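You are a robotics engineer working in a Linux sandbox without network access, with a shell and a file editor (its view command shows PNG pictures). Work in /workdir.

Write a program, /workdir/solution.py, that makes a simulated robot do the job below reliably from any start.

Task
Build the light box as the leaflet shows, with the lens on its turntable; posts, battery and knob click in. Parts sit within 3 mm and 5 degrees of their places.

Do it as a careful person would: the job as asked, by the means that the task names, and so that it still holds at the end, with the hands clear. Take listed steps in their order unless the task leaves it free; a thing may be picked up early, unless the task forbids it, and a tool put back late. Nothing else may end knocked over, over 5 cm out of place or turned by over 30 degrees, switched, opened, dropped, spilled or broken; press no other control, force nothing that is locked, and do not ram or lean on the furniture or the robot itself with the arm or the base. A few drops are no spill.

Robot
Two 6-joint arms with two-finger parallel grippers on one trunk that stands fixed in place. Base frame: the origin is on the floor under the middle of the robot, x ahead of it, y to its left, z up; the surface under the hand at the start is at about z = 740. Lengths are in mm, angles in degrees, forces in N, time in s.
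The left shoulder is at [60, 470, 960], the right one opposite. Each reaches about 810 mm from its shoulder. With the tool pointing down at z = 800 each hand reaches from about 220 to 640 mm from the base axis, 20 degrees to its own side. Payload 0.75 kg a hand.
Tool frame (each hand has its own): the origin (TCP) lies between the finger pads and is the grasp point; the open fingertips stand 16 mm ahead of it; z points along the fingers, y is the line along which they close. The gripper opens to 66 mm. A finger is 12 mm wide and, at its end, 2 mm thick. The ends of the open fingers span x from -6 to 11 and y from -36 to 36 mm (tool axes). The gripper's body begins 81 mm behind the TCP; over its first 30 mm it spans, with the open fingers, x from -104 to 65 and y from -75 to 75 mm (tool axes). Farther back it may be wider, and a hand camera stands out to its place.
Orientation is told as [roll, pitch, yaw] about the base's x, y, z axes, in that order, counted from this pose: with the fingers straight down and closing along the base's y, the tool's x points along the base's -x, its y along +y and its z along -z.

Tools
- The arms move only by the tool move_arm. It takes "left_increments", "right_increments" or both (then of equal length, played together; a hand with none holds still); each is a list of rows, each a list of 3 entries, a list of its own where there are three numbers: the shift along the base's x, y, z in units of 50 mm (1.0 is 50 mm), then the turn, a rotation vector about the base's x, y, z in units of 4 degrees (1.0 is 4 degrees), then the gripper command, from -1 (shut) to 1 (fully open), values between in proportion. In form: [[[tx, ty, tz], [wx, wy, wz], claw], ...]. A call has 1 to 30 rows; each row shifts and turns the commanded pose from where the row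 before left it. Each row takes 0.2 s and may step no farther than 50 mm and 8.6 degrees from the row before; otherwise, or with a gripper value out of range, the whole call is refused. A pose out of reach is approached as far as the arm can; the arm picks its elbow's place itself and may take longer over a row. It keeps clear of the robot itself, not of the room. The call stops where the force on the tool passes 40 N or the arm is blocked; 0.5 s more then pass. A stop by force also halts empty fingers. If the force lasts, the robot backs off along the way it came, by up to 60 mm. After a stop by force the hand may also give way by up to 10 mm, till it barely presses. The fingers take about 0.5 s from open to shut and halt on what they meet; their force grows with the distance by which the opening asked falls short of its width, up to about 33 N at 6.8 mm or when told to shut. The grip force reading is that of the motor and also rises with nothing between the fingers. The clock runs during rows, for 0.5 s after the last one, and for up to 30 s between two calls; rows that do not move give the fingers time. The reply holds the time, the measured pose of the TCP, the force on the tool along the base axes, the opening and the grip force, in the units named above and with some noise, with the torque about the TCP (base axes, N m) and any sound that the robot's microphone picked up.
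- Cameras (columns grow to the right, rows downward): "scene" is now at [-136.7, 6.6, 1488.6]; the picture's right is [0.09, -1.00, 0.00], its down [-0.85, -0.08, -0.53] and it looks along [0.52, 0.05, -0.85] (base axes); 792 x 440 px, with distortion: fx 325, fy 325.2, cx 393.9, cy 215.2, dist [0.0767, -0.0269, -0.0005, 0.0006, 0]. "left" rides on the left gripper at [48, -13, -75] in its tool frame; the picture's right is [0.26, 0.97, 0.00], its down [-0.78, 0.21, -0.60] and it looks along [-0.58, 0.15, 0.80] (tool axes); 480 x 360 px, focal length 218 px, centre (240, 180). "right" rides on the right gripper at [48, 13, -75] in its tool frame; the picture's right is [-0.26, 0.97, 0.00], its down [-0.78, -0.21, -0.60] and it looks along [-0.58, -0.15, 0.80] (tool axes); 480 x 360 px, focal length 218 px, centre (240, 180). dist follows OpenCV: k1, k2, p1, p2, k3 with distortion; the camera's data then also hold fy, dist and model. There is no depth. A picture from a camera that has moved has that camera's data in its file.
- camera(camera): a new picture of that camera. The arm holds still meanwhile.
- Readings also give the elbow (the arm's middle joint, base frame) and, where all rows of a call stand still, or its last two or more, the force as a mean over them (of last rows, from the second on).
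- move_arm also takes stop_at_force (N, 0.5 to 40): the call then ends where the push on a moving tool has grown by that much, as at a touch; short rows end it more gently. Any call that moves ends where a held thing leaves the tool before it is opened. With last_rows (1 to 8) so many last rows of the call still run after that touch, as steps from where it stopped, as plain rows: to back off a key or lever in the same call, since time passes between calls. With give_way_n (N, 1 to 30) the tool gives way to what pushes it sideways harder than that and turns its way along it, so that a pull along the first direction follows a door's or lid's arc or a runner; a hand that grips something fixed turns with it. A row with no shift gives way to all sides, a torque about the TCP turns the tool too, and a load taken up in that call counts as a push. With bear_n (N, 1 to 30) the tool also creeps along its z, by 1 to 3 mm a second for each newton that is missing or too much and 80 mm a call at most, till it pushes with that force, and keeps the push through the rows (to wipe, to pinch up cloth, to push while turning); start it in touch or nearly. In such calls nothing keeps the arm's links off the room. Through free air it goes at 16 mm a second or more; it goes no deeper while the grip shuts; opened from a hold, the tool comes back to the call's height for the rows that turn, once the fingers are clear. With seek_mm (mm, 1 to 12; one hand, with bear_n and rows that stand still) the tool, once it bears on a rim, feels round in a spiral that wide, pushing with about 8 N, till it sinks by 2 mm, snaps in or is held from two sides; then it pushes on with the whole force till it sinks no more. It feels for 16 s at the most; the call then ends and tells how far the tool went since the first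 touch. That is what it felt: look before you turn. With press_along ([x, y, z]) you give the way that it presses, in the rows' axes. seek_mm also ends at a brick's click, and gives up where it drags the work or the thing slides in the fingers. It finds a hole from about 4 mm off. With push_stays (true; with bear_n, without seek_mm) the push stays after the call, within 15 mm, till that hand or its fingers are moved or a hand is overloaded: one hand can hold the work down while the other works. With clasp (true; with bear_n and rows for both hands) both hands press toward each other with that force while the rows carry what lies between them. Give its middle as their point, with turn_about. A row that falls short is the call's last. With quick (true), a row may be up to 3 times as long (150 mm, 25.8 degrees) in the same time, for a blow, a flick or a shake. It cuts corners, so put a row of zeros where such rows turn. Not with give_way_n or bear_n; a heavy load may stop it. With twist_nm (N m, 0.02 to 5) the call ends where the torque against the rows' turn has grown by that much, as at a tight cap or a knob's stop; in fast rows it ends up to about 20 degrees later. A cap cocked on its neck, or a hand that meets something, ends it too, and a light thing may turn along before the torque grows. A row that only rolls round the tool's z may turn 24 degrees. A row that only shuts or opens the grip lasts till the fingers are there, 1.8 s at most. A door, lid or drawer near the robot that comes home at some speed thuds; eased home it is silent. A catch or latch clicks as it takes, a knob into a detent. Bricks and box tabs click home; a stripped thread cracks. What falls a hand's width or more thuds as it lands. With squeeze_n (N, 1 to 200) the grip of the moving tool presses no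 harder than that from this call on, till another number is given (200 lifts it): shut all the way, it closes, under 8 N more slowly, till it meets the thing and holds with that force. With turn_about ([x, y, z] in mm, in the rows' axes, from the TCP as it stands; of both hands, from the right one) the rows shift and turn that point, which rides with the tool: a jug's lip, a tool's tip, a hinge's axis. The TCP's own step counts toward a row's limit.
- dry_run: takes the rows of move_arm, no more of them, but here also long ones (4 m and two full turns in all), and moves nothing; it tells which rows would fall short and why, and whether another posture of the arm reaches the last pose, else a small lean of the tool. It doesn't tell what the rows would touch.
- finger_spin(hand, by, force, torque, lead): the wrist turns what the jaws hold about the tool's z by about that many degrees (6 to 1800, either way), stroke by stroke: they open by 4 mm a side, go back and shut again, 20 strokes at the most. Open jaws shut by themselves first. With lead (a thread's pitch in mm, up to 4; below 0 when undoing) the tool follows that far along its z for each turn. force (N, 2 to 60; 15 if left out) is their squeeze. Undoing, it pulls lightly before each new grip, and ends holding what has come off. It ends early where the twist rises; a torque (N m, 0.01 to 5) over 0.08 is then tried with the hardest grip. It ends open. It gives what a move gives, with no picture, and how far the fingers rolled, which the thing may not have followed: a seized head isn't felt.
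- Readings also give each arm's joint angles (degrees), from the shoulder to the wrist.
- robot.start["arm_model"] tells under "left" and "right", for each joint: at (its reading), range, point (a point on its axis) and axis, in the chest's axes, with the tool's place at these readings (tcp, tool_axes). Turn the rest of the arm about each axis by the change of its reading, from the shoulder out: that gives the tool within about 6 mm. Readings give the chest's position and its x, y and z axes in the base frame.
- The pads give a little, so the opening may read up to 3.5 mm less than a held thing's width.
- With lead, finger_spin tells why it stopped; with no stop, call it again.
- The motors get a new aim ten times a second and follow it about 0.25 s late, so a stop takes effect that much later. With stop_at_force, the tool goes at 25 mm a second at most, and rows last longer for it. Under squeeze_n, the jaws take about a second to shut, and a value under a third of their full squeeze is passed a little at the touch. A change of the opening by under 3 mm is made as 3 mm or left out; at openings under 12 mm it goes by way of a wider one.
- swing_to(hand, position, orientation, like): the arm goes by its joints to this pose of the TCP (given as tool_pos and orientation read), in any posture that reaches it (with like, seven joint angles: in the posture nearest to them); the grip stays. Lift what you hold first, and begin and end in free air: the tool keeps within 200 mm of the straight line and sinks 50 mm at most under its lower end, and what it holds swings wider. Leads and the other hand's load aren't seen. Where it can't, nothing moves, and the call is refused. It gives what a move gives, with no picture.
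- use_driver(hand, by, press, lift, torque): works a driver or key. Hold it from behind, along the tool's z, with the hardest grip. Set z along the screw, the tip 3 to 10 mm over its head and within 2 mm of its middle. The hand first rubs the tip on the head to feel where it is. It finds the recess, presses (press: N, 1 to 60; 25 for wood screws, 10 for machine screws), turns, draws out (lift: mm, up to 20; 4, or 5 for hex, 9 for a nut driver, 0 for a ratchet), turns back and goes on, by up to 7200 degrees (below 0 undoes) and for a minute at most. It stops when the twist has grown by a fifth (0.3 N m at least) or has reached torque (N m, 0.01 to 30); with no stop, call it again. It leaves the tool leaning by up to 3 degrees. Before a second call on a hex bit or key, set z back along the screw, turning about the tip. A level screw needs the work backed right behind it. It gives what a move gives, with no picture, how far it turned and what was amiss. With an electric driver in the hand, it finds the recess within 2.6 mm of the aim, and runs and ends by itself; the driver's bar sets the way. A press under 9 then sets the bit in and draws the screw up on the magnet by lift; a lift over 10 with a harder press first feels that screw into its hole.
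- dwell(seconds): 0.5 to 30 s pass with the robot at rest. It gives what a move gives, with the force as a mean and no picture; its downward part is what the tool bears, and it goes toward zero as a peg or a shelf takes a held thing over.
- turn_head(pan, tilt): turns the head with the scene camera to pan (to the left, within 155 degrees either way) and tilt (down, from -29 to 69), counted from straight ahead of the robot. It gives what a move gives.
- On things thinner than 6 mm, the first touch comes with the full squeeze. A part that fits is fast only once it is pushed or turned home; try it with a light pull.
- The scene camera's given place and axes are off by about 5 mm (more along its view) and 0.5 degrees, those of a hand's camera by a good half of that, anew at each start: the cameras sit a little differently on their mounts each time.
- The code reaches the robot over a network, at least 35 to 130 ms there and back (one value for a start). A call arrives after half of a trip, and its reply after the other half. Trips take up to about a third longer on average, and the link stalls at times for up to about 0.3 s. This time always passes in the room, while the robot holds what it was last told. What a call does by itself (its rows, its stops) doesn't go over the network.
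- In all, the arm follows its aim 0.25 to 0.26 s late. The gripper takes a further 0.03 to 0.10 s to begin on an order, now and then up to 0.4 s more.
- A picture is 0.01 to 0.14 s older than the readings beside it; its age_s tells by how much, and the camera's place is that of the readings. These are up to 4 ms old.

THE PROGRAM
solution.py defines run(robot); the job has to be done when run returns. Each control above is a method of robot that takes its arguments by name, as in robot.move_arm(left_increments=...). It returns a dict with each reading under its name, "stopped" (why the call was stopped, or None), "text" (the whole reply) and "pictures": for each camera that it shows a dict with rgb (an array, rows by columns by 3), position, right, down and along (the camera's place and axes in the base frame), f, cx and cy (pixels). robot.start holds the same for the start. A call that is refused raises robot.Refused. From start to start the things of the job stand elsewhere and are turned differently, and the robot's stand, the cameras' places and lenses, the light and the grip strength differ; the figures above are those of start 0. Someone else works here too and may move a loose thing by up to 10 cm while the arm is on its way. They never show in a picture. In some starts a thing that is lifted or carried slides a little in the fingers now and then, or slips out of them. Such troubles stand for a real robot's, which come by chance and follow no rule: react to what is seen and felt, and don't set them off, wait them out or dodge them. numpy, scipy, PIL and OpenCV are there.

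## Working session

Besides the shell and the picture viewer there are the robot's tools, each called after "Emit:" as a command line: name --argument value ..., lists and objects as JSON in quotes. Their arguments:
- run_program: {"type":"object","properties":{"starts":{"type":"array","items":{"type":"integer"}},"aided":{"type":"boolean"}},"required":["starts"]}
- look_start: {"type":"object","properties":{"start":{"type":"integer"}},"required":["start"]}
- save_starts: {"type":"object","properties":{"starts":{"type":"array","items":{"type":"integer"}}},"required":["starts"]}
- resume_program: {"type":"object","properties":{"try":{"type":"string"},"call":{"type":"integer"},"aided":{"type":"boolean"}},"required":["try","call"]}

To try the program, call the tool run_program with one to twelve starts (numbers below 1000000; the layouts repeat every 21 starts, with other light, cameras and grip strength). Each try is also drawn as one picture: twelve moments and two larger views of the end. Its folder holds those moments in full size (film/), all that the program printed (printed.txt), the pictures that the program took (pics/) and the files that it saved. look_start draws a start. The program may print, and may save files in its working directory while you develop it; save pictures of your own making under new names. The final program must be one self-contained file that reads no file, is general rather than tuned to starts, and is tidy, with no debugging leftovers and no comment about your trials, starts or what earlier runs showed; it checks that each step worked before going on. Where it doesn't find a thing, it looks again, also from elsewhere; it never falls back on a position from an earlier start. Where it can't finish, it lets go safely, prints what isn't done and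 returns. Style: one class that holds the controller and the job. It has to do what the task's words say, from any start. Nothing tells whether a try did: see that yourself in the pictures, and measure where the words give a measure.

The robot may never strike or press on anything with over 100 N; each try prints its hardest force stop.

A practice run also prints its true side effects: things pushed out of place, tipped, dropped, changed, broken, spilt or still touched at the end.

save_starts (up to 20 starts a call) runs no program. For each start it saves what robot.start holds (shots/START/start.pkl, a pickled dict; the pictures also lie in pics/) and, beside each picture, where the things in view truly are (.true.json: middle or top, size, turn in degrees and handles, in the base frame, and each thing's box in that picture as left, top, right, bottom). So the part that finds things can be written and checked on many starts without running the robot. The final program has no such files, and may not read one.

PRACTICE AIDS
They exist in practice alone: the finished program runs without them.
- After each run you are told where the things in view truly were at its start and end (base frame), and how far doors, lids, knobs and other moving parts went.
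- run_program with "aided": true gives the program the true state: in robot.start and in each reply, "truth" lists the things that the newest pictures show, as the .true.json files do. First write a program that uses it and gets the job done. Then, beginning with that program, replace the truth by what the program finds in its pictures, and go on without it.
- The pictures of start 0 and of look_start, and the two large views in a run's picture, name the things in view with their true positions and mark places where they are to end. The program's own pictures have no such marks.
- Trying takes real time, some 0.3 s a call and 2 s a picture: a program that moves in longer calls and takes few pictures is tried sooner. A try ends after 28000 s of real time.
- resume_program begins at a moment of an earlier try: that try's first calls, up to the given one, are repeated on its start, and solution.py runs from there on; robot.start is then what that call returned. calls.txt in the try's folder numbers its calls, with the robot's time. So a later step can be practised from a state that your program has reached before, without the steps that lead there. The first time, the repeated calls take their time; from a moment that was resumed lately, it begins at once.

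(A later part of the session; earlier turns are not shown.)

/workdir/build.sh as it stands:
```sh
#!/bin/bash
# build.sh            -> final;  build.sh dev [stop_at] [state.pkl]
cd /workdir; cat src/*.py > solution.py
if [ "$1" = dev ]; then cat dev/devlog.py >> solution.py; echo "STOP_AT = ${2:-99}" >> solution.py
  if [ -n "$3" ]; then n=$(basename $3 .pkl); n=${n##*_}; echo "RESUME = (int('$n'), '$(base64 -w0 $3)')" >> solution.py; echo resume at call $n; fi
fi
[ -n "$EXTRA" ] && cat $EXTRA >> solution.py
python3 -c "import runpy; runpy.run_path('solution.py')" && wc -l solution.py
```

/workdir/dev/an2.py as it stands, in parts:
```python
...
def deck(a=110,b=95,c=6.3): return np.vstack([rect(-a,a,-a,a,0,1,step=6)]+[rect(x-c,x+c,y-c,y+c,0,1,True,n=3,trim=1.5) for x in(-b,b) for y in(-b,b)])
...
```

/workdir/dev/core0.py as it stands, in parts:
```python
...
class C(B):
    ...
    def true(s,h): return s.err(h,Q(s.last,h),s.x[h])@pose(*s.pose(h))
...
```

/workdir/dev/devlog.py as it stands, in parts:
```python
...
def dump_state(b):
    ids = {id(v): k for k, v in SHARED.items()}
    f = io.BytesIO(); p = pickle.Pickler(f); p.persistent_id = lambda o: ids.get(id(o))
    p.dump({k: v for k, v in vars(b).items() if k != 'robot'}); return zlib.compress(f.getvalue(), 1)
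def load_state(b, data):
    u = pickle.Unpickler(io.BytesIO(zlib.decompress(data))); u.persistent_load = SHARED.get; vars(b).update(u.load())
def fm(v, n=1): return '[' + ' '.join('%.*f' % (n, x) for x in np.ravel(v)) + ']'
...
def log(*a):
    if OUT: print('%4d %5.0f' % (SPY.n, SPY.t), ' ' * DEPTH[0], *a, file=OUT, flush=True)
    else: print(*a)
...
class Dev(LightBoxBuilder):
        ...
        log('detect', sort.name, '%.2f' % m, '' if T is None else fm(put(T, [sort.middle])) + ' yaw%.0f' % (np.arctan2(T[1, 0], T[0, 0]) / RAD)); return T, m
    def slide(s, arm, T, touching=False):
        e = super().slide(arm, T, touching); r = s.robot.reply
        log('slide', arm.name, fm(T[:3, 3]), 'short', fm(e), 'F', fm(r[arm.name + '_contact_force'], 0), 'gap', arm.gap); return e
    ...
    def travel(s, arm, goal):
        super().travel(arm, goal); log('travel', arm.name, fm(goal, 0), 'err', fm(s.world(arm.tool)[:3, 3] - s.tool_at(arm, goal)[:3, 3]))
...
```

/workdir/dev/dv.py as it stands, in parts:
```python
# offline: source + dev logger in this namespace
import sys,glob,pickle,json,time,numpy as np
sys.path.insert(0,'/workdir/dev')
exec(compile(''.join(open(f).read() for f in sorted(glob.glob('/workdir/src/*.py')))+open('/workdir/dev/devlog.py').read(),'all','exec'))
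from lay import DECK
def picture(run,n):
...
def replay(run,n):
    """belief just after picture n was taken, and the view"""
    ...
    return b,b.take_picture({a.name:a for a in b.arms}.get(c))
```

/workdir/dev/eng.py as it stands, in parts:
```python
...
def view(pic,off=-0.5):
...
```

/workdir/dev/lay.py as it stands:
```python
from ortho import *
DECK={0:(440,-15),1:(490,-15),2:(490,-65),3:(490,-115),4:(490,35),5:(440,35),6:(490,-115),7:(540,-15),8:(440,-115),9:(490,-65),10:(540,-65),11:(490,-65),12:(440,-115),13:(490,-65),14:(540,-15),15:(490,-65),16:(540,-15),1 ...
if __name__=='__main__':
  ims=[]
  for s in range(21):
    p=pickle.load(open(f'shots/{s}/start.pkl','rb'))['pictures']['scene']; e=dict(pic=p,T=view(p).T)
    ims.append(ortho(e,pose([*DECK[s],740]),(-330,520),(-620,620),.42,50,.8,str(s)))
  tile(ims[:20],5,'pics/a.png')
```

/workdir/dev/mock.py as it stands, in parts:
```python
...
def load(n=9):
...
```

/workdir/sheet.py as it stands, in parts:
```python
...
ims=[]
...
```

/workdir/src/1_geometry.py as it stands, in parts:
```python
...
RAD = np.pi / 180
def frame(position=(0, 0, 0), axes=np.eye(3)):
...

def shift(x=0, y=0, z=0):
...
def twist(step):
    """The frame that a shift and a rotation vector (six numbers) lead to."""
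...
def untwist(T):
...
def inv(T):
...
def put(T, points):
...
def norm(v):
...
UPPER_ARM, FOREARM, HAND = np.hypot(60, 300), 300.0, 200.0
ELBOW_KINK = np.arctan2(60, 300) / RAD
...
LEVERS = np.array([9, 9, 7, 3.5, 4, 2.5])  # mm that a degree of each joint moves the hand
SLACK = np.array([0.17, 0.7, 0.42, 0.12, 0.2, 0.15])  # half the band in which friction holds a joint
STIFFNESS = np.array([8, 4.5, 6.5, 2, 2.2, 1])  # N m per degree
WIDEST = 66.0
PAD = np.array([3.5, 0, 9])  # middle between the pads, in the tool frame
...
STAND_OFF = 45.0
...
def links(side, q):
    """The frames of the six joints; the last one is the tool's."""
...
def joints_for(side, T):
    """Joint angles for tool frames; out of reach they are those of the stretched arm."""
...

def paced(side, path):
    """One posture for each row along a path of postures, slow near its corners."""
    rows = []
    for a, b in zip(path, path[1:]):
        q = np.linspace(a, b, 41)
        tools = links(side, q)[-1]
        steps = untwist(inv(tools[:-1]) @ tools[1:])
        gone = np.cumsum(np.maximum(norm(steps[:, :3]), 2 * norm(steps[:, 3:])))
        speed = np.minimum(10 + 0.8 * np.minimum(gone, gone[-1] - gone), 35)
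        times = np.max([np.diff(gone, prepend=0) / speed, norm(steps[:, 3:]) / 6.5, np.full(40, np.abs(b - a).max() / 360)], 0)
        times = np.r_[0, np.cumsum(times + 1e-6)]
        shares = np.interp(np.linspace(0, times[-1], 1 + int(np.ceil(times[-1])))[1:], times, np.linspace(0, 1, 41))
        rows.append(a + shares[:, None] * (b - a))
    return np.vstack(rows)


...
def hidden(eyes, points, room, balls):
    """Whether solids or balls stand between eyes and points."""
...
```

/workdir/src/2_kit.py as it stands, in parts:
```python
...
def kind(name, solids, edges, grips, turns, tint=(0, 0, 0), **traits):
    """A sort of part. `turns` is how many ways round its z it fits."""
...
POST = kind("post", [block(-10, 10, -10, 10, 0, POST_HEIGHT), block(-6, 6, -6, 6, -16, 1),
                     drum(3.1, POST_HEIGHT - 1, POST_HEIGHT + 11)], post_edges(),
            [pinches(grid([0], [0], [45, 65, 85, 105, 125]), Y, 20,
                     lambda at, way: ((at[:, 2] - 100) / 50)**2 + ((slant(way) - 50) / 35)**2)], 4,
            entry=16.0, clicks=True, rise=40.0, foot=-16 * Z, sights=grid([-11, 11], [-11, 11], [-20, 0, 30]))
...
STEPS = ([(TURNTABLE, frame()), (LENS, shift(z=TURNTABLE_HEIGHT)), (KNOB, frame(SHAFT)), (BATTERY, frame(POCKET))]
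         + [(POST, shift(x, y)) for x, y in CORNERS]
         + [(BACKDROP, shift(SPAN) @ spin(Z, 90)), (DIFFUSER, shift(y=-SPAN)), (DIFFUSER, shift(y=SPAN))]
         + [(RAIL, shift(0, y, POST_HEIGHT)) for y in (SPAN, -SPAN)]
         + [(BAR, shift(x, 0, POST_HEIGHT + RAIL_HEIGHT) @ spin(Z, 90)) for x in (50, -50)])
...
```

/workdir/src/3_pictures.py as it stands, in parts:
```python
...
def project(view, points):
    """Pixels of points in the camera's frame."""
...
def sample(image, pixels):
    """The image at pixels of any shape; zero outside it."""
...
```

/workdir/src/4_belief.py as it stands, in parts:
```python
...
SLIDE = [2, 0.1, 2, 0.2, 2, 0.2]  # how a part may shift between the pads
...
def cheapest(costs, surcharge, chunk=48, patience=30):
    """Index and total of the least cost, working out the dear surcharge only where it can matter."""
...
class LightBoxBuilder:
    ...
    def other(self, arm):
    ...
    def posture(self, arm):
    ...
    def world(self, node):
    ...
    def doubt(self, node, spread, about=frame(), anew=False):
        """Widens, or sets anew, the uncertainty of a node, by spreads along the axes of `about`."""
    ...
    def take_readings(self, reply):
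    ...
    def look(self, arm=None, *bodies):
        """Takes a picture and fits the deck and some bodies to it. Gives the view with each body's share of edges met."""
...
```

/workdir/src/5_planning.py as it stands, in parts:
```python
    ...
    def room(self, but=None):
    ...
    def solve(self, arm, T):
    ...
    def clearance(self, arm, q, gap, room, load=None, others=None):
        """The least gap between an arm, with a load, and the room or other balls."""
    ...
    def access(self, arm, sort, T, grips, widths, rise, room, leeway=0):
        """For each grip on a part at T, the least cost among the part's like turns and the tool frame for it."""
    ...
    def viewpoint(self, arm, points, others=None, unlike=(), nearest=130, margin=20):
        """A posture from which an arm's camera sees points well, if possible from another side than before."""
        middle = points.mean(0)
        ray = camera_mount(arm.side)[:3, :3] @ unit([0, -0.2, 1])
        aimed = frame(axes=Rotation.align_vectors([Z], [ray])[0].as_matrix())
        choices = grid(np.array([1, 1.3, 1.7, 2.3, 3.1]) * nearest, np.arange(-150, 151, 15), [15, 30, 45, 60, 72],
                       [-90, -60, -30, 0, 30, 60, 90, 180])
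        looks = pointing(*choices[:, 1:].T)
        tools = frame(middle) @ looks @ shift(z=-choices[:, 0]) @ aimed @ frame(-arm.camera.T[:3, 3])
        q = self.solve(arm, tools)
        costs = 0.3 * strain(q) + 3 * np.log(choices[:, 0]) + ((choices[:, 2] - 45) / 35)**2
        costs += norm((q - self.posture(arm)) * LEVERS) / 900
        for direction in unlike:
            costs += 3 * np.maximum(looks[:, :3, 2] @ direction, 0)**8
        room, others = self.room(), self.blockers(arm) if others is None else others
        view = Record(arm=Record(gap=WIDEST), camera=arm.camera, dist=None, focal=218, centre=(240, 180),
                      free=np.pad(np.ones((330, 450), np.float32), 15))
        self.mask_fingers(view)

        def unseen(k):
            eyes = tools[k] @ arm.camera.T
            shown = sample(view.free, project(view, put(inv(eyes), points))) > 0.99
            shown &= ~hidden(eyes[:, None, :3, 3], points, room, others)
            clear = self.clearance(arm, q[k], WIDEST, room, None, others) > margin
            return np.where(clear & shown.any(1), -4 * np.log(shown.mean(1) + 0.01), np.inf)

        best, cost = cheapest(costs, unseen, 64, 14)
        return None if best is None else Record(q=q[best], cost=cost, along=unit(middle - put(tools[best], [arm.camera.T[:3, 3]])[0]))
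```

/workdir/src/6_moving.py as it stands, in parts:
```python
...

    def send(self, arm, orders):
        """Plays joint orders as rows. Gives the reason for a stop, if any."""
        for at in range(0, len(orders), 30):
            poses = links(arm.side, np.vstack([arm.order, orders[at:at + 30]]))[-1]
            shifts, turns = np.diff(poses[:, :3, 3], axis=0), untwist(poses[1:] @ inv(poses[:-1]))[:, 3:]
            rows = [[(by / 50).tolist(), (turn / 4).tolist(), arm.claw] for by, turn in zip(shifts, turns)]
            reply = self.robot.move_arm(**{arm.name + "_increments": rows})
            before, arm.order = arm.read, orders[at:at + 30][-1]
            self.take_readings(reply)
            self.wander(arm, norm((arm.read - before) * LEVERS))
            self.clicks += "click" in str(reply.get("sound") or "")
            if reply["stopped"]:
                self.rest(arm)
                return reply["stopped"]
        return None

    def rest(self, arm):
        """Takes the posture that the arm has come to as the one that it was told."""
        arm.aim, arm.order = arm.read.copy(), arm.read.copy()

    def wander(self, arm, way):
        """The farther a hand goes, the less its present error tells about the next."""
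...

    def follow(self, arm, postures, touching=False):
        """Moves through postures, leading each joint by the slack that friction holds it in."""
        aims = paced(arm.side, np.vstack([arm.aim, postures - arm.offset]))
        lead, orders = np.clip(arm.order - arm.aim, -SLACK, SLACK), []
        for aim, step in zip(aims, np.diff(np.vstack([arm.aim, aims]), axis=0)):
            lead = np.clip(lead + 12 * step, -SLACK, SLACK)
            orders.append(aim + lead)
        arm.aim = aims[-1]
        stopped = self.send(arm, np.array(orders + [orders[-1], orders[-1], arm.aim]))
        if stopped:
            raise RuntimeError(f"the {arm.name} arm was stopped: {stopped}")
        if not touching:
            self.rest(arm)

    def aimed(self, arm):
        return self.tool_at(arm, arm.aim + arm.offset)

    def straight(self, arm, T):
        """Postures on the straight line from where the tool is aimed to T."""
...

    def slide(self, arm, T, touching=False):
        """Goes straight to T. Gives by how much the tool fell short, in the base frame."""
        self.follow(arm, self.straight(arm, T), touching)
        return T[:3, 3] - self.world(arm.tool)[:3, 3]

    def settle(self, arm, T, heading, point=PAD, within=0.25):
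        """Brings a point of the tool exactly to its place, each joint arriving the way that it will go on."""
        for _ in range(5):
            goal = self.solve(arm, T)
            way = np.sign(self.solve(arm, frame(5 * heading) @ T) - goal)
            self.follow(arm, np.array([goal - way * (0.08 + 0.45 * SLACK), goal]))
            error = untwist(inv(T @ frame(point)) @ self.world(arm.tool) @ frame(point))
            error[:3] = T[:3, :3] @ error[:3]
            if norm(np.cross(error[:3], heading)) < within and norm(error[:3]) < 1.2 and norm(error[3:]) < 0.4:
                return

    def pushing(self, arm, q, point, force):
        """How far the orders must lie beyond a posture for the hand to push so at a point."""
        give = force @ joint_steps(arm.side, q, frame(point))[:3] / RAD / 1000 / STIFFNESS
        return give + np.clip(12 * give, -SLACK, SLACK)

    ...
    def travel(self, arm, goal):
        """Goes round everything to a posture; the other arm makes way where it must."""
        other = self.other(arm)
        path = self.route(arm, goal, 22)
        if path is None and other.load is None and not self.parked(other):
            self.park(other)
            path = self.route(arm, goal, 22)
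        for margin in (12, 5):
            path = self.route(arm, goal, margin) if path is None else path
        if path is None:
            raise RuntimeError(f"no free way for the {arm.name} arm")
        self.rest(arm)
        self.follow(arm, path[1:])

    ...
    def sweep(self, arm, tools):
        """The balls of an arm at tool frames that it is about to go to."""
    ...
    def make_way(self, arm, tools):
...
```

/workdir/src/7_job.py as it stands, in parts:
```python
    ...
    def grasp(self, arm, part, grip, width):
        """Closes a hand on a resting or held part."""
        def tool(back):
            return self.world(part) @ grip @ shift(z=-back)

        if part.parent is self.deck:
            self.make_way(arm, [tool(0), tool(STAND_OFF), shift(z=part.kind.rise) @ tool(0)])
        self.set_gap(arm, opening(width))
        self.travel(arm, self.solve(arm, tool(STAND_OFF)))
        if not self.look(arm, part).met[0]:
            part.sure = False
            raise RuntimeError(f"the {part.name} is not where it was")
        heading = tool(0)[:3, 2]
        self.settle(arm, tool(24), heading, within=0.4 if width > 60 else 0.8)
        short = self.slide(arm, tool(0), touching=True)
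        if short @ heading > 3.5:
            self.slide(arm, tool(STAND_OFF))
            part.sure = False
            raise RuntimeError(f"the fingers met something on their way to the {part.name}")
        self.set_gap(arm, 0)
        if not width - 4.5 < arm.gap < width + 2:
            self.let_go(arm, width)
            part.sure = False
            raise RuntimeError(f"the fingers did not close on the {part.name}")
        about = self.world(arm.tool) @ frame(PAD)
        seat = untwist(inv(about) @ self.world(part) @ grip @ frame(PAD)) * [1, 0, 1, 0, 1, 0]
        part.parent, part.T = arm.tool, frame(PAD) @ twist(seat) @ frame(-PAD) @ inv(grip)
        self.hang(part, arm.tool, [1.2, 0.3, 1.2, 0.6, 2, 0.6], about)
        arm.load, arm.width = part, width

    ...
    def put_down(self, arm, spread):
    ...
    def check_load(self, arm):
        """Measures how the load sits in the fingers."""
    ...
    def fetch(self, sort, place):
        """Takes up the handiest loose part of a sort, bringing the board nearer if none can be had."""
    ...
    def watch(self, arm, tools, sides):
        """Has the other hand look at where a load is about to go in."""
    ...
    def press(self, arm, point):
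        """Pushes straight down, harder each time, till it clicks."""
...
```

```bash
cd /workdir; cat > dev/t5.py <<'E'
from dv import *
import pickle
from scipy.optimize import least_squares
np.set_printoptions(precision=2, suppress=True, linewidth=200)
for st in (0,7,3):
  L0 = pickle.load(open(f'/workdir/runs/010_start{st}/log.pkl','rb'))
  for side in (-1,1):
    L=[e for e in L0 if e['side']==side and e['tag'][:4] in('swee','more')]
    O=np.array([e['orders'][-1] for e in L]); R=np.array([e['read'] for e in L]); way=np.array([int(e['tag'].replace('sweep','').replace('more','')) for e in L])[:,None]*[1,1,-1,1,1,1]
    g=np.arange(len(L))//9
    def err(p):
        T=frame(p[:3])@links(side,O)[-1]@twist(np.r_[0,0,0,p[3:]])
        return R-joints_for(side,T)
    def split(E):
        mid=np.array([(E[g==k][way[g==k][:,0]>0].mean(0)+E[g==k][way[g==k][:,0]<0].mean(0))/2 for k in range(5)])
        sl=np.array([-((E[g==k]-mid[k])*way[g==k]).mean(0) for k in range(5)])
        return mid,sl,E-mid[g]+sl[g]*way
    p=least_squares(lambda p:(split(err(p))[0]*[1,.3,.3,1,1,1]).ravel(),np.zeros(6)).x
    mid,sl,res=split(err(p))
    print(st,side,'offset',p)
    for k in range(5): print('  mid',mid[k],'slack',sl[k])
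    C=untwist(inv(links(side,R-res)[-1])@links(side,R)[-1]); print('  cart noise',C.std(0)*(9/7)**.5,'joint',res.std(0))
E
cd dev; python3 t5.py
```

```text
0 -1 offset [-0.33 -0.36  6.17  0.72 -0.68 -0.01]
  mid [ 0.05  0.58  0.41 -0.25  0.12  0.17] slack [0.12 0.6  0.58 0.14 0.25 0.05]
  mid [ 0.    0.93  0.44  0.03  0.06 -0.07] slack [0.16 0.71 0.5  0.23 0.28 0.2 ]
  mid [-0.04  1.11  0.59  0.02  0.04 -0.13] slack [ 0.11  0.91  0.49  0.35  0.21 -0.07]
  mid [-0.04  1.17  0.71  0.15  0.02  0.06] slack [ 0.12  0.8   0.13  0.19 -0.02  0.06]
  mid [-0.07  1.28  0.83  0.06  0.   -0.03] slack [ 0.17  1.04  0.54 -0.15  0.21  0.33]
  cart noise [0.62 0.45 0.66 0.12 0.13 0.11] joint [0.06 0.13 0.21 0.13 0.18 0.16]
0 1 offset [ 0.08  0.32  6.66 -0.88 -0.6   0.  ]
  mid [ 0.01  0.46  0.4  -0.22  0.09  0.15] slack [ 0.09  0.54  0.42  0.29  0.31 -0.05]
  mid [-0.01  0.88  0.36  0.16  0.08 -0.11] slack [0.15 0.74 0.4  0.18 0.18 0.17]
  mid [-0.01  1.05  0.62  0.03 -0.01 -0.03] slack [0.12 0.87 0.45 0.13 0.28 0.14]
  mid [-0.03  1.14  0.68  0.16 -0.1  -0.03] slack [ 0.15  1.08  0.6   0.23  0.34 -0.  ]
  mid [-0.05  1.21  0.87  0.    0.    0.01] slack [ 0.16  1.05  0.45 -0.08  0.24  0.21]
  cart noise [0.57 0.52 0.53 0.13 0.12 0.11] joint [0.07 0.11 0.17 0.26 0.14 0.26]
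7 -1 offset [-0.03 -0.54  5.72 -0.66 -0.73 -0.05]
  mid [-0.03  0.66  0.44 -0.12  0.06 -0.  ] slack [ 0.05  0.48  0.49  0.32  0.35 -0.12]
  mid [ 0.04  0.94  0.47 -0.01  0.14 -0.05] slack [0.15 0.7  0.49 0.23 0.26 0.12]
  mid [-0.05  1.14  0.5   0.    0.19 -0.15] slack [ 0.07  0.82  0.42  0.37  0.18 -0.15]
  mid [-0.02  0.91  1.25  0.1  -0.36  0.08] slack [0.11 1.04 0.69 0.26 0.39 0.09]
  mid [-0.03  1.25  0.77 -0.18  0.09  0.12] slack [ 0.13  0.89  0.28  0.11 -0.02  0.04]
  cart noise [0.39 0.4  0.5  0.1  0.12 0.11] joint [0.06 0.12 0.2  0.18 0.17 0.18]
7 1 offset [-0.75 -0.23  6.8  -0.94 -0.69  0.12]
  mid [ 0.07  0.56  0.44 -0.29  0.12  0.2 ] slack [0.15 0.46 0.47 0.09 0.19 0.22]
  mid [-0.04  0.84  0.61  0.05 -0.02 -0.02] slack [0.13 0.65 0.42 0.11 0.19 0.12]
  mid [-0.08  1.13  0.59  0.01  0.11 -0.16] slack [ 0.12  0.85  0.52  0.19  0.29 -0.02]
  mid [-0.01  1.15  0.78  0.13 -0.01  0.09] slack [0.08 0.96 0.56 0.28 0.29 0.01]
  mid [-0.08  1.25  0.87 -0.02  0.1  -0.11] slack [0.07 0.89 0.26 0.03 0.09 0.12]
  cart noise [0.53 0.47 0.61 0.14 0.13 0.12] joint [0.07 0.13 0.2  0.2  0.19 0.23]
3 -1 offset [ 0.67  0.11  7.3   0.86 -0.6  -0.1 ]
  mid [-0.02  0.47  0.49 -0.07  0.19 -0.04] slack [0.2  0.52 0.41 0.1  0.24 0.21]
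  mid [ 0.1   0.67  0.69  0.09  0.04 -0.01] slack [0.14 0.67 0.33 0.2  0.15 0.1 ]
  mid [ 0.01  1.    0.82  0.07 -0.01 -0.15] slack [0.16 0.87 0.43 0.24 0.19 0.01]
  mid [ 0.08  0.94  0.99  0.06 -0.16  0.12] slack [0.19 1.03 0.47 0.21 0.32 0.1 ]
  mid [ 0.04  1.25  0.73 -0.14  0.12  0.07] slack [ 0.22  0.78 -0.19  0.01 -0.1   0.07]
  cart noise [0.49 0.48 0.65 0.11 0.13 0.1 ] joint [0.07 0.15 0.22 0.18 0.17 0.2 ]
3 1 offset [ 1.05  0.5   5.96 -0.44 -0.84  0.08]
  mid [ 0.    0.38  0.54 -0.13  0.07  0.05] slack [ 0.08  0.62  0.51  0.31  0.22 -0.15]
  mid [-0.04  0.75  0.48  0.14  0.1  -0.17] slack [0.2  0.72 0.44 0.23 0.27 0.22]
  mid [-0.01  0.95  0.87  0.02  0.01 -0.09] slack [ 0.12  0.9   0.57  0.4   0.25 -0.15]
  mid [ 0.01  0.98  0.93  0.15 -0.14  0.17] slack [0.2  1.   0.57 0.17 0.39 0.01]
  mid [-0.    1.28  0.79 -0.16  0.09  0.03] slack [ 0.2   0.98  0.34 -0.02  0.15  0.29]
  cart noise [0.57 0.58 0.63 0.13 0.13 0.12] joint [0.08 0.11 0.17 0.19 0.18 0.19]
```

```bash
cd /workdir; python3 - <<'E'
import re
p='src/1_geometry.py'; s=open(p).read()
s=s.replace('''SLACK = np.array([0.17, 0.7, 0.42, 0.12, 0.2, 0.15])  # half the band in which friction holds a joint
''','')
s=s.replace('''def paced(side, path):''','''def outreach(q):
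    """How far the wrist stands out from the shoulder, which has to bear it."""
    return (UPPER_ARM * np.sin((q[..., 1] + ELBOW_KINK) * RAD) + FOREARM * np.sin((q[..., 1] + q[..., 2]) * RAD))[..., None]


def slack(q):
    """Half the band in which friction holds each joint."""
    return [0.14, 0, 0.47, 0.2, 0.26, 0.1] + outreach(q) * [0, 0.00195, 0, 0, 0, 0]


def sag(q):
    """How far the middle of that band lies from the joint's order."""
    return outreach(q) * [0, 0.0022, 0.0014, 0, 0, 0]


def paced(side, path):''')
open(p,'w').write(s)
p='src/6_moving.py'; s=open(p).read()
a=s.index('    def send('); b=s.index('    def rest(')
s=s[:a]+'''    def send(self, arm, orders, **options):
        """Plays joint orders as rows. Gives the reason for a stop, if any."""
        for at in range(0, len(orders), 30):
            q = np.vstack([arm.order, orders[at:at + 30]])
            poses = links(arm.side, q - sag(q))[-1]
            shifts, turns = np.diff(poses[:, :3, 3], axis=0), untwist(poses[1:] @ inv(poses[:-1]))[:, 3:]
            rows = [[(by / 50).tolist(), (turn / 4).tolist(), arm.claw] for by, turn in zip(shifts, turns)]
            reply = self.robot.move_arm(**{arm.name + "_increments": rows}, **options)
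            before, arm.order = arm.read, q[-1]
            self.take_readings(reply)
            self.wander(arm, norm((arm.read - before) * LEVERS))
            self.clicks += "click" in str(reply.get("sound") or "")
            if reply["stopped"]:
                self.rest(arm)
                return reply["stopped"]
        return None

'''+s[b:]
a=s.index('    def follow('); b=s.index('    def aimed(')
s=s[:a]+'''    def follow(self, arm, postures, trust=1.0):
        """Moves through postures, leading each joint by its slack. `trust` is the share of the miss at the end
        that is laid to the arm's own errors and not to chance or to a touch."""
        aims = np.vstack([arm.aim, paced(arm.side, np.vstack([arm.aim, postures - arm.offset]))])
        steps, lead, orders = np.diff(aims, axis=0), arm.order - arm.aim, []
        for aim, step in zip(aims, np.vstack([steps[:1], steps])):
            lead = np.where(np.abs(step * LEVERS) > 0.08, np.sign(step) * slack(aim), lead)
            orders.append(aim + lead)
        arm.aim = aims[-1]
        stopped = self.send(arm, np.array(orders + orders[-1:]))
        if stopped:
            raise RuntimeError(f"the {arm.name} arm was stopped: {stopped}")
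        miss = trust * (arm.read - arm.aim)
        arm.aim, arm.order = arm.aim + miss, arm.order + miss

'''+s[b:]
s=s.replace('''    def slide(self, arm, T, touching=False):''','''    def slide(self, arm, T, trust=1.0):''').replace('self.follow(arm, self.straight(arm, T), touching)','self.follow(arm, self.straight(arm, T), trust)')
s=s.replace('''        return give + np.clip(12 * give, -SLACK, SLACK)''','''        return give + np.clip(12 * give, -slack(q), slack(q))''')
s=s.replace('''(0.08 + 0.45 * SLACK)''','''(0.08 + 0.3 * slack(goal))''')
s=s.replace('''        self.rest(arm)
        self.follow(arm, path[1:])''','''        self.follow(arm, path[1:])''').replace('''                self.rest(arm)
                self.follow(arm, path[1:])''','''                self.follow(arm, path[1:])''')
open(p,'w').write(s)
p='src/7_job.py'; s=open(p).read(); s=s.replace('touching=True','trust=0'); open(p,'w').write(s)
p='dev/devlog.py'; s=open(p).read(); s=s.replace('touching=False','trust=1.0').replace('T, touching)','T, trust)'); open(p,'w').write(s)
E
ls runs/008_start0/st | grep step; sed -n 1,40p runs/008_start0/out.txt | cut -c1-200; grep -n "ar\b" /dev/null; python3 - <<'E'
import json;print(json.load(open('/workdir/shots/0/pics/000_scene.true.json')) if 0 else open('/workdir/shots/0/pics/000_scene.true.json').read()[:700])
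E
```

```text
step00_020.pkl
step01_145.pkl
   1     3  !! new keys {"left joints allow a turn about the tool's z of"} t_contact_force: [0.5, -0.1, 0.7]
right_torque: [-0.1, 0.06, 0.01]
right_finger_gap: 66.0
right_grip_force: 0.1
right_joint angles: [52.2, 17.1, 0.0, 75.3, 0.0, 88.4, 52.0]
right_elbow: [149.0, -355.0, 1229.0]
left joints allow a turn about the tool's z of: [180.0, -160.0]
chest position: [-0.1, 0.1, 959.9]
chest axes: [[1.0, 0.0, 0.0], [0.0, 1.0, 0.0], [0.0, 0.0, 1.0]]
head pan, tilt: [5.4, 58.2]
   2     6  !! new keys {"right joints allow a turn about the tool's z of"} tact_force: [-1.5, -0.4, -1.8]
right_torque: [0.02, -0.14, -0.04]
right_finger_gap: 66.0
right_grip_force: 0.0
right_joint angles: [11.3, -21.0, 0.0, 112.3, 0.9, 88.7, 11.4]
right_elbow: [9.0, -480.0, 1260.9]
right joints allow a turn about the tool's z of: [160.0, -180.0]
chest position: [-0.1, 0.1, 959.9]
chest axes: [[1.0, 0.0, 0.0], [0.0, 1.0, 0.0], [0.0, 0.0, 1.0]]
head pan, tilt: [5.4, 58.2]
   4     7  !! new keys {'taken'} taken
   4     7  fit scene deck n235 met1.00 chi8 [-13.9 -1.2 18.7 -0.2 -0.8 0.6] sd[0.91 0.22 1.18 0.27 0.19 0.15] 
   4     7  > take_stock
   4     7   > park left right
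   5     7   fit scene deck n235 met1.00 chi0 [-0.1 -0.0 0.0 0.0 -0.0 -0.0] sd[0.65 0.19 0.87 0.20 0.14 0.11] 
   5     7   detect lens 0.49 [-114.0 -365.0 3.0] yaw0
   5     7   detect light bar 0.89 [57.0 -365.0 -13.5] yaw0
   5     7   detect light bar 0.89 [60.0 -311.0 -13.5] yaw178
   5     7   detect battery 0.69 [165.0 139.0 -7.0] yaw91
   5     7   detect knob 0.77 [150.0 -113.0 -11.0] yaw0
   5     7   detect rail 0.81 [57.0 -206.0 -14.0] yaw180
   5     7   detect rail 0.83 [60.0 -254.0 -14.0] yaw180
   5     7   detect turntable 0.66 [-126.0 -230.0 -2.0] yaw0
   5     7  > calibrate left
   7    20   travel left [75 42 81 -71 49 -144] err [-0.8 4.4 -10.3]
   8    20   fit left fingers n46 met0.96 chi3 [-2.9 -0.6 2.8 0.0 -0.1 0.3] sd[0.11 0.10 0.32 0.19 0.20 0.15] 
   8    20   fit left deck n169 met0.96 chi5 [-14.7 -18.9 2.3 -1.7 -1.1 -2.2] sd[0.09 0.12 0.13 0.11 0.07 0.05] 
   9    25   travel left [42 48 44 12 71 -150] err [1.2 -2.4 -2.5]
  10    25   fit left fingers n45 met0.91 chi0 [-0.0 0.0 0.0 0.0 -0.0 0.0] sd[0.09 0.07 0.23 0.15 0.17 0.12] 
  10    25   fit left deck n199 met0.94 chi3 [3.6 0.4 0.5 0.0 -0.5 0.9] sd[0.08 0.13 0.18 0.11 0.10 0.05] 
{"time_s": 0.0, "things": [{"name": "backdrop panel", "centre": [500.0, 185.0, 819.0], "size": [178.0, 3.0, 137.0], "yaw": 0.0, "tilt": 0, "foot_top_z": [751.0, 888.0], "box": [340, 94, 357, 165]}, {"name": "diffuser panel", "centre": [500.0, 245.0, 819.0], "size": [178.0, 3.0, 137.0], "yaw": 0.0, "tilt": 0, "foot_top_z": [751.0, 888.0], "box": [315, 98, 338, 160]}, {"name": "diffuser panel", "centre": [500.0, 305.0, 819.0], "size": [178.0, 3.0, 137.0], "yaw": 0.0, "tilt": 0, "foot_top_z": [751.0, 888.0], "box": [291, 91, 318, 169]}, {"name": "turntable", "centre": [316.0, -245.0, 760.0], "size": [58.0, 58.0, 24.0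], "yaw": -123.0, "tilt": 0, "foot_top_z": [748.0, 772.0], "box": [496, 205, 52
```

```bash
cd /workdir; cat > dev/x3.py <<'E'
def _build(s):
    place = STEPS[7][1]; sort = POST
    s.fetch(POST, place)
    arm = next(a for a in s.arms if a.load); part = arm.load; other = s.other(arm)
    cost, grip = s.access(arm, sort, s.deck.T @ place, inv(part.T)[None], arm.width, 30, s.room(part), leeway=2)
    turn = min(sort.turns, key=lambda turn: norm(untwist(inv(s.deck.T @ place @ turn @ inv(part.T)) @ grip[0])))
    def tool(h, off=(0, 0)): return shift(off[0], off[1], h) @ s.deck.T @ place @ turn @ inv(part.T)
    def say(tag):
        E = inv(s.deck.T @ place) @ s.world(part) @ inv(turn); r = s.robot.reply
        log(tag, 'foot', fm(put(E, [sort.foot]), 2), 'rot', fm(untwist(E)[3:], 2), 'F', fm(r[arm.name + '_contact_force'], 0), 'lead', fm(arm.order - arm.read, 2))
    tools = [tool(30), tool(0), tool(0) @ shift(z=-STAND_OFF)]
    s.make_way(arm, tools); s.travel(arm, s.solve(arm, tool(30))); say('hover')
    s.check_load(arm); sides = []
    s.watch(arm, tools, sides); s.watch(arm, tools, sides); say('watched')
    open('st/hover_%03d.pkl' % s.robot.n, 'wb').write(dump_state(s))
    def approach(off):
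        s.slide(arm, tool(28, off), 0.7); s.slide(arm, tool(23, off), 0.7); say('23'); s.slide(arm, tool(19, off), 0.4); say('19')
    def relook():
        s.doubt(part, SLIDE, inv(part.T) @ frame(PAD)); s.doubt(s.deck, [1, 1, .01, .01, .01, .2]); s.look(other, part); say('seen')
    for off in [(0, 0), (1.2, 0), (0, 1.2), (-2, 0), (0, -2)]:
        log('--- plain', off); approach(off)
        for h in (14, 12, 10): s.slide(arm, tool(h, off), 0); say(str(h))
        relook(); s.slide(arm, tool(32, off), 0.7)
    for off in [(2.5, 0), (0, -2.5), (-1.5, 1.5)]:
        log('--- seek', off); approach(off); relook()
        r = s.robot.move_arm(**{arm.name + '_increments': [[[0, 0, 0], [0, 0, 0], arm.claw]] * 2}, bear_n=5, seek_mm=4, press_along=[0, 0, -1])
        s.take_readings(r); log(r['text'][:r['text'].find('left_tool_pos')][:600].replace('\n', ' | ')); say('sought')
        s.rest(arm); s.send(arm, np.array([arm.order] * 5)); say('still'); relook()
        if s.clicks or r.get('sound'): break
        s.slide(arm, tool(32, off), 0.7); say('up')
    else:
        approach((0, 0))
        for h in (14, 12, 10, 6, 3): s.slide(arm, tool(h), 0); say(str(h))
    log('press', s.press(arm, put(s.world(part), [sort.foot])[0])); say('pressed'); log(s.robot.reply['text'][:200]); relook()
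    s.put_down(arm, [1.5] * 6); s.look(other, part); s.look(arm, part); say('end')
Dev.build = _build
E
EXTRA=dev/x3.py ./build.sh dev 99 runs/008_start0/st/step00_020.pkl
```

```text
resume at call 020
1746 solution.py
```

Emit:
resume_program --try "008_start0" --call 20 --aided true

```text
start 0: the program ran to its end; ended at 72 s after 12 calls; force stops 0; side effects: lb post0 is still touched; picture: runs/011_start0/film.png
truly, at the start (base frame, mm): backdrop panel middle [500.0, 185.0, 819.0], turned 0.0 degrees; diffuser panel middle [500.0, 245.0, 819.0], turned 0.0 degrees; diffuser panel middle [500.0, 305.0, 819.0], turned 0.0 degrees; turntable middle [316.0, -245.0, 760.0], turned -123.0 degrees; red ringed lens middle [316.0, -373.0, 771.0], turned -4.0 degrees; top rail middle [500.0, -220.0, 759.0], turned -90.0 degrees; light bar middle [500.0, -325.0, 754.0], turned 0.0 degrees; top rail middle [500.0, -270.0, 759.0], turned -90.0 degrees; light bar middle [500.0, -380.0, 754.0], turned 0.0 degrees; grooved post middle [335.0, 150.0, 833.0], turned -90.0 degrees; grooved post middle [335.0, 210.0, 833.0], turned -90.0 degrees; grooved post middle [335.0, 270.0, 833.0], turned -90.0 degrees; grooved post middle [335.0, 330.0, 833.0], turned -90.0 degrees; lamp battery middle [602.0, 124.0, 761.0], turned 178.0 degrees; dimmer knob middle [592.0, -127.0, 757.0], turned 3.0 degrees; light box deck middle [440.0, -38.0, 764.0], turned -90.0 degrees
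truly, at the end (base frame, mm): backdrop panel middle [500.0, 185.0, 819.0], turned 0.0 degrees; diffuser panel middle [500.0, 245.0, 819.0], turned 0.0 degrees; diffuser panel middle [500.0, 305.0, 819.0], turned 0.0 degrees; turntable middle [316.0, -245.0, 760.0], turned -123.0 degrees; red ringed lens middle [316.0, -373.0, 771.0], turned -4.0 degrees; top rail middle [500.0, -220.0, 759.0], turned -90.0 degrees; light bar middle [500.0, -325.0, 754.0], turned 0.0 degrees; top rail middle [500.0, -270.0, 759.0], turned -90.0 degrees; light bar middle [500.0, -380.0, 754.0], turned 0.0 degrees; grooved post middle [342.0, 77.0, 865.0], turned -91.0 degrees; grooved post middle [335.0, 210.0, 833.0], turned -90.0 degrees; grooved post middle [335.0, 270.0, 833.0], turned -90.0 degrees; grooved post middle [335.0, 330.0, 833.0], turned -90.0 degrees; lamp battery middle [602.0, 124.0, 761.0], turned 178.0 degrees; dimmer knob middle [592.0, -127.0, 757.0], turned 3.0 degrees; light box deck middle [440.0, -37.0, 764.0], turned -90.0 degrees
EXC hers=self.sweep(arm, tools), unlike=sides, nearest=part.kind.nearest)
  File "solution.py", line 1313, in inspect
    raise RuntimeError("no hand can get a view")
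RuntimeError: no hand can get a view
```

```bash
cd /workdir; cut -c1-200 runs/011_start0/out.txt | head -40; ls runs/011_start0/ov; python3 sheet.py /tmp/a.png 0.7 2 runs/011_start0/ov/*.jpg runs/011_start0/film/*11*.png; ls runs/011_start0/film
```

```text
  20     0  > pick  cost1.2 pad[0 -0 105] way[0.00 0.61 -0.79]
  21    56   gap right 36.0 -> 36.0
  22    61   travel right [60 43 60 25 47 -43] err [0.5 1.5 -1.3]
  23    61   fit right post n107 met0.61 chi3 [1.4 0.2 -1.7 -0.5 0.4 1.9] sd[0.32 1.10 0.48 0.60 0.15 0.97] err[-2.2 -0.4 3.9] tilt0
  26    65   settle right 3 err [-0.31 -0.68 0.09] [-0.02 0.12 0.17]
  27    67   slide right [333.2 147.2 881.2] short [1.0 0.3 0.5] F [-4 -7 0] gap 36.0
  28    68   gap right 0 -> 19.2
  29    69   slide right [333.2 147.3 921.1] short [1.3 1.0 0.1] F [1 2 -4] gap 19.2
  30    69   fit right post n67 met0.81 chi3 [1.6 1.8 -1.2 -0.1 -0.8 0.2] sd[0.33 1.59 0.32 1.24 0.21 0.61] err[-1.6 2.0 2.2] tilt0
  31    72  travel right [56 36 73 30 43 -51] err [-1.2 -0.2 -1.8]
  31    72  hover foot [-1.46 -0.58 11.99] rot [-0.21 0.14 0.27] F [5 8 -2] lead [-0.14 -0.99 0.47 0.20 -0.26 -0.10]
  32    72  fit right deck n22 met1.00 chi0 [0.0 0.4 0.2 0.0 -0.0 0.0] sd[1.10 0.51 0.97 0.20 0.20 0.16] 
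  32    72  fit right post n79 met0.68 chi0 [-0.2 -1.6 -0.2 -1.0 0.1 0.0] sd[0.31 1.58 0.28 1.14 0.19 0.61] err[-1.9 0.9 1.8] tilt0
  32    72  > watch right
  32    72   ## TROUBLE no hand can get a view
  32    72  Traceback (most recent call last):
  File "solution.py", line 1705, in run
    try: b.build()
         ~~~~~~~^^
  File "solution.py", line 1724, in _build
    s.watch(arm, tools, sides); s.watch(arm, tools, sides); say('watched')
    ~~~~~~~^^^^^^^^^^^^^^^^^^^
  File "solution.py", line 1691, in g
    try: return f(s, *a, **k)
                ~^^^^^^^^^^^^
  File "solution.py", line 1484, in watch
    view = self.inspect(put(self.world(part), part.kind.sights), *posts, part, arms=[self.other(arm)],
                        others=self.sweep(arm, tools), unlike=sides, nearest=part.kind.nearest)
  File "solution.py", line 1313, in inspect
    raise RuntimeError("no hand can get a view")
RuntimeError: no hand can get a view

  32    72  END
023.jpg
030.jpg
032.jpg
00_0s.png
01_6s.png
02_17s.png
03_25s.png
04_36s.png
05_46s.png
06_46s.png
07_55s.png
08_61s.png
09_67s.png
10_72s.png
11_72s.png
```

View /tmp/a.png

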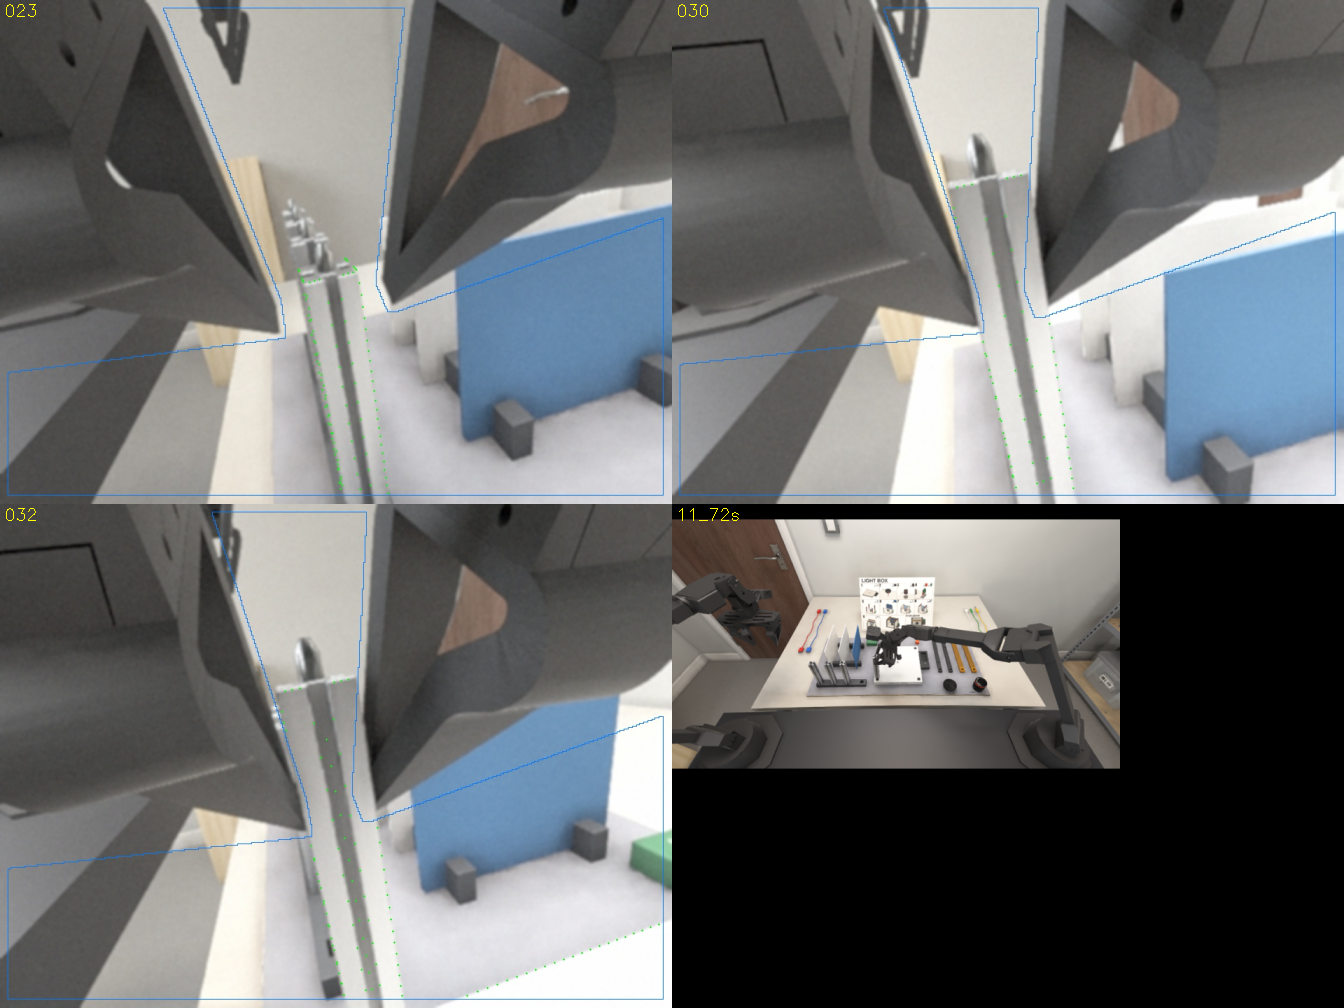

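```bash
cd /workdir; cat dev/dv.py dev/mock.py; cat > dev/t6.py <<'E'
from dv import *
import time
b=Dev.__new__(Dev); load_state(b,open('/workdir/runs/011_start0/st/end_032.pkl','rb').read())
arm=b.arms[1]; part=arm.load; T=b.world(arm.tool); tools=[T, shift(z=-30)@T, shift(z=-30)@T@shift(z=-45)]
print(fm(b.posture(b.arms[0])), fm(b.world(part)[:3,3]))
pts=put(b.world(part),part.kind.sights); print(pts.round())
print(hidden(pts.mean(0)+[-100,0,100],pts,b.room(),b.sweep(arm,tools)))
import dv
for n in (120,170):
  t=time.time(); v=b.viewpoint(b.arms[0],pts,b.sweep(arm,tools),nearest=n); print(v,time.time()-t)
E
cd dev; python3 t6.py
```

```text
# offline: source + dev logger in this namespace
import sys,glob,pickle,json,time,numpy as np
sys.path.insert(0,'/workdir/dev')
exec(compile(''.join(open(f).read() for f in sorted(glob.glob('/workdir/src/*.py')))+open('/workdir/dev/devlog.py').read(),'all','exec'))
from lay import DECK
def picture(run,n):
    f=glob.glob(f'/workdir/runs/{run}/pics/{n:03d}_*.png')[0]; d=json.load(open(f[:-4]+'.json')); d['rgb']=cv2.imread(f)[...,::-1]; return f.split('_')[-1][:-4],d
def replay(run,n):
    """belief just after picture n was taken, and the view"""
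    c,d=picture(run,n); st=pickle.load(open('/workdir/shots/0/start.pkl','rb'))
    b=Dev(Record(start=st,camera=lambda camera:dict(pictures={c:d}),n=n,truth=None))
    load_state(b,open(f'/workdir/runs/{run}/st/{n:03d}.pkl','rb').read())
    return b,b.take_picture({a.name:a for a in b.arms}.get(c))
import sys,time,pickle,json,numpy as np
sys.path.insert(0,'/workdir/dev')
from lay import DECK
def truths(s):
    th={}
    for c in ['scene','left','right']:
        try: d=json.load(open(f'/workdir/shots/{s}/pics/000_{c}.true.json'))
        except Exception: continue
        for t in d['things']: th[(t['name'],tuple(t['centre']))]=t
    return list(th.values())
def load(n=9):
    g={}; import glob
    exec(compile(''.join(open(f).read() for f in sorted(glob.glob('/workdir/src/*.py'))[:n]),'all','exec'),g); return g
def populate(g,s,pull=(0,0)):
    globals().update(g)
    b=LightBoxBuilder(Record(start=pickle.load(open(f'/workdir/shots/{s}/start.pkl','rb'))))
    b.table=shift(*DECK[s%21],768); b.deck.T=shift(*pull)@b.table
    for sort,T in RACKED: b.new_part(sort,T,FIXED)
    K={'turntable':TURNTABLE,'red ringed lens':LENS,'dimmer knob':KNOB,'lamp battery':BATTERY,'top rail':RAIL,'light bar':BAR}
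    for t in truths(s):
        k=K.get(t['name'])
        if not k: continue
        T=shift(t['centre'][0]-DECK[s%21][0],t['centre'][1]-DECK[s%21][1],0)@spin(Z,t['yaw']+(90 if k is RAIL else -90 if k is BATTERY else 0))@k.rests[0]@frame(-k.middle)
        b.new_part(k,settled(k,T)[0],FIXED)
    if not any(p.kind is KNOB for p in b.parts): b.new_part(KNOB,shift(150,-170,-20),FIXED)
    return b
[14.4 -20.3 110.2 -1.7 91.0 14.7] [339.9 76.5 796.8]
[[329.  65. 777.]
 [329.  65. 797.]
 [329.  66. 827.]
 [329.  87. 777.]
 [329.  87. 797.]
 [329.  88. 827.]
 [351.  65. 777.]
 [351.  66. 797.]
 [351.  66. 827.]
 [351.  87. 777.]
 [351.  88. 797.]
 [351.  88. 827.]]
[False False False False False False  True  True  True  True  True  True]
None 0.1886768341064453
namespace(q=array([ 26.81,  11.71, 102.63,  32.32,  73.77, -51.76]), cost=np.float64(17.382520281881092), along=array([ 0.  , -0.71, -0.71])) 0.1579749584197998
```

```bash
cd /workdir; sed -i 's/best, cost = cheapest(costs, unseen, 64, 14)/best, cost = cheapest(costs, unseen, 128, 40)/' src/5_planning.py; python3 - <<'E'
p='/workdir/src/5_planning.py'; s=open(p).read()
old=s[s.index('        def unseen(k):'):s.index('        best, cost = cheapest(costs, unseen')]
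new='''        def unseen(k):
            clear = self.clearance(arm, q[k], WIDEST, room, None, others) > margin
            eyes, shares = tools[k[clear]] @ arm.camera.T, np.zeros(len(k))
            shown = sample(view.free, project(view, put(inv(eyes), points))) > 0.99
            shares[clear] = (shown & ~hidden(eyes[:, None, :3, 3], points, room, others)).mean(1)
            return np.where(shares > 0, -4 * np.log(shares + 0.01), np.inf)

'''
open(p,'w').write(s.replace(old,new))
E
cd dev; python3 t6.py | tail -2
```

```text
namespace(q=array([ 27.99,  13.16, 102.46,  32.75,  72.12, -51.54]), cost=np.float64(17.260788708528764), along=array([ 0.  , -0.71, -0.71])) 0.27411365509033203
namespace(q=array([ 26.81,  11.71, 102.63,  32.32,  73.77, -51.76]), cost=np.float64(17.382520281881092), along=array([ 0.  , -0.71, -0.71])) 0.15599727630615234
```

```bash
cd /workdir; tail -3 runs/011_start0/calls.txt | cut -c1-100; sed -i 's/^    s.fetch(POST, place)/    if not any(a.load for a in s.arms): s.fetch(POST, place)/' dev/x3.py; EXTRA=dev/x3.py ./build.sh dev 99 runs/011_start0/st/end_032.pkl
```

```text
30 69.3 s camera
31 71.9 s move_arm
32 71.9 s camera
resume at call 032
1746 solution.py
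```

Emit:
resume_program --try "011_start0" --call 32 --aided true

```text
start 0: the program ran to its end; ended at 215 s after 84 calls; force stops 0; side effects: lb post0 is still touched; picture: runs/012_start0/film.png
truly, at the start (base frame, mm): backdrop panel middle [500.0, 185.0, 819.0], turned 0.0 degrees; diffuser panel middle [500.0, 245.0, 819.0], turned 0.0 degrees; diffuser panel middle [500.0, 305.0, 819.0], turned 0.0 degrees; turntable middle [316.0, -245.0, 760.0], turned -123.0 degrees; red ringed lens middle [316.0, -373.0, 771.0], turned -4.0 degrees; top rail middle [500.0, -220.0, 759.0], turned -90.0 degrees; light bar middle [500.0, -325.0, 754.0], turned 0.0 degrees; top rail middle [500.0, -270.0, 759.0], turned -90.0 degrees; light bar middle [500.0, -380.0, 754.0], turned 0.0 degrees; grooved post middle [335.0, 150.0, 833.0], turned -90.0 degrees; grooved post middle [335.0, 210.0, 833.0], turned -90.0 degrees; grooved post middle [335.0, 270.0, 833.0], turned -90.0 degrees; grooved post middle [335.0, 330.0, 833.0], turned -90.0 degrees; lamp battery middle [602.0, 124.0, 761.0], turned 178.0 degrees; dimmer knob middle [592.0, -127.0, 757.0], turned 3.0 degrees; light box deck middle [440.0, -38.0, 764.0], turned -90.0 degrees
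truly, at the end (base frame, mm): backdrop panel middle [500.0, 185.0, 819.0], turned 0.0 degrees; diffuser panel middle [500.0, 245.0, 819.0], turned 0.0 degrees; diffuser panel middle [500.0, 305.0, 819.0], turned 0.0 degrees; turntable middle [316.0, -245.0, 760.0], turned -123.0 degrees; red ringed lens middle [316.0, -373.0, 771.0], turned -4.0 degrees; top rail middle [500.0, -220.0, 759.0], turned -90.0 degrees; light bar middle [500.0, -325.0, 754.0], turned 0.0 degrees; top rail middle [500.0, -270.0, 759.0], turned -90.0 degrees; light bar middle [500.0, -380.0, 754.0], turned 0.0 degrees; grooved post middle [348.0, 79.0, 853.0], turned -92.0 degrees; grooved post middle [335.0, 210.0, 833.0], turned -90.0 degrees; grooved post middle [335.0, 270.0, 833.0], turned -90.0 degrees; grooved post middle [335.0, 330.0, 833.0], turned -90.0 degrees; lamp battery middle [602.0, 124.0, 761.0], turned 175.0 degrees; dimmer knob middle [592.0, -127.0, 757.0], turned 3.0 degrees; light box deck middle [440.0, -37.0, 764.0], turned -90.0 degrees
EXC     return self._answer()
           ~~~~~~~~~~~~^^
Refused: row 1 steps farther than a row can; nothing moved
```

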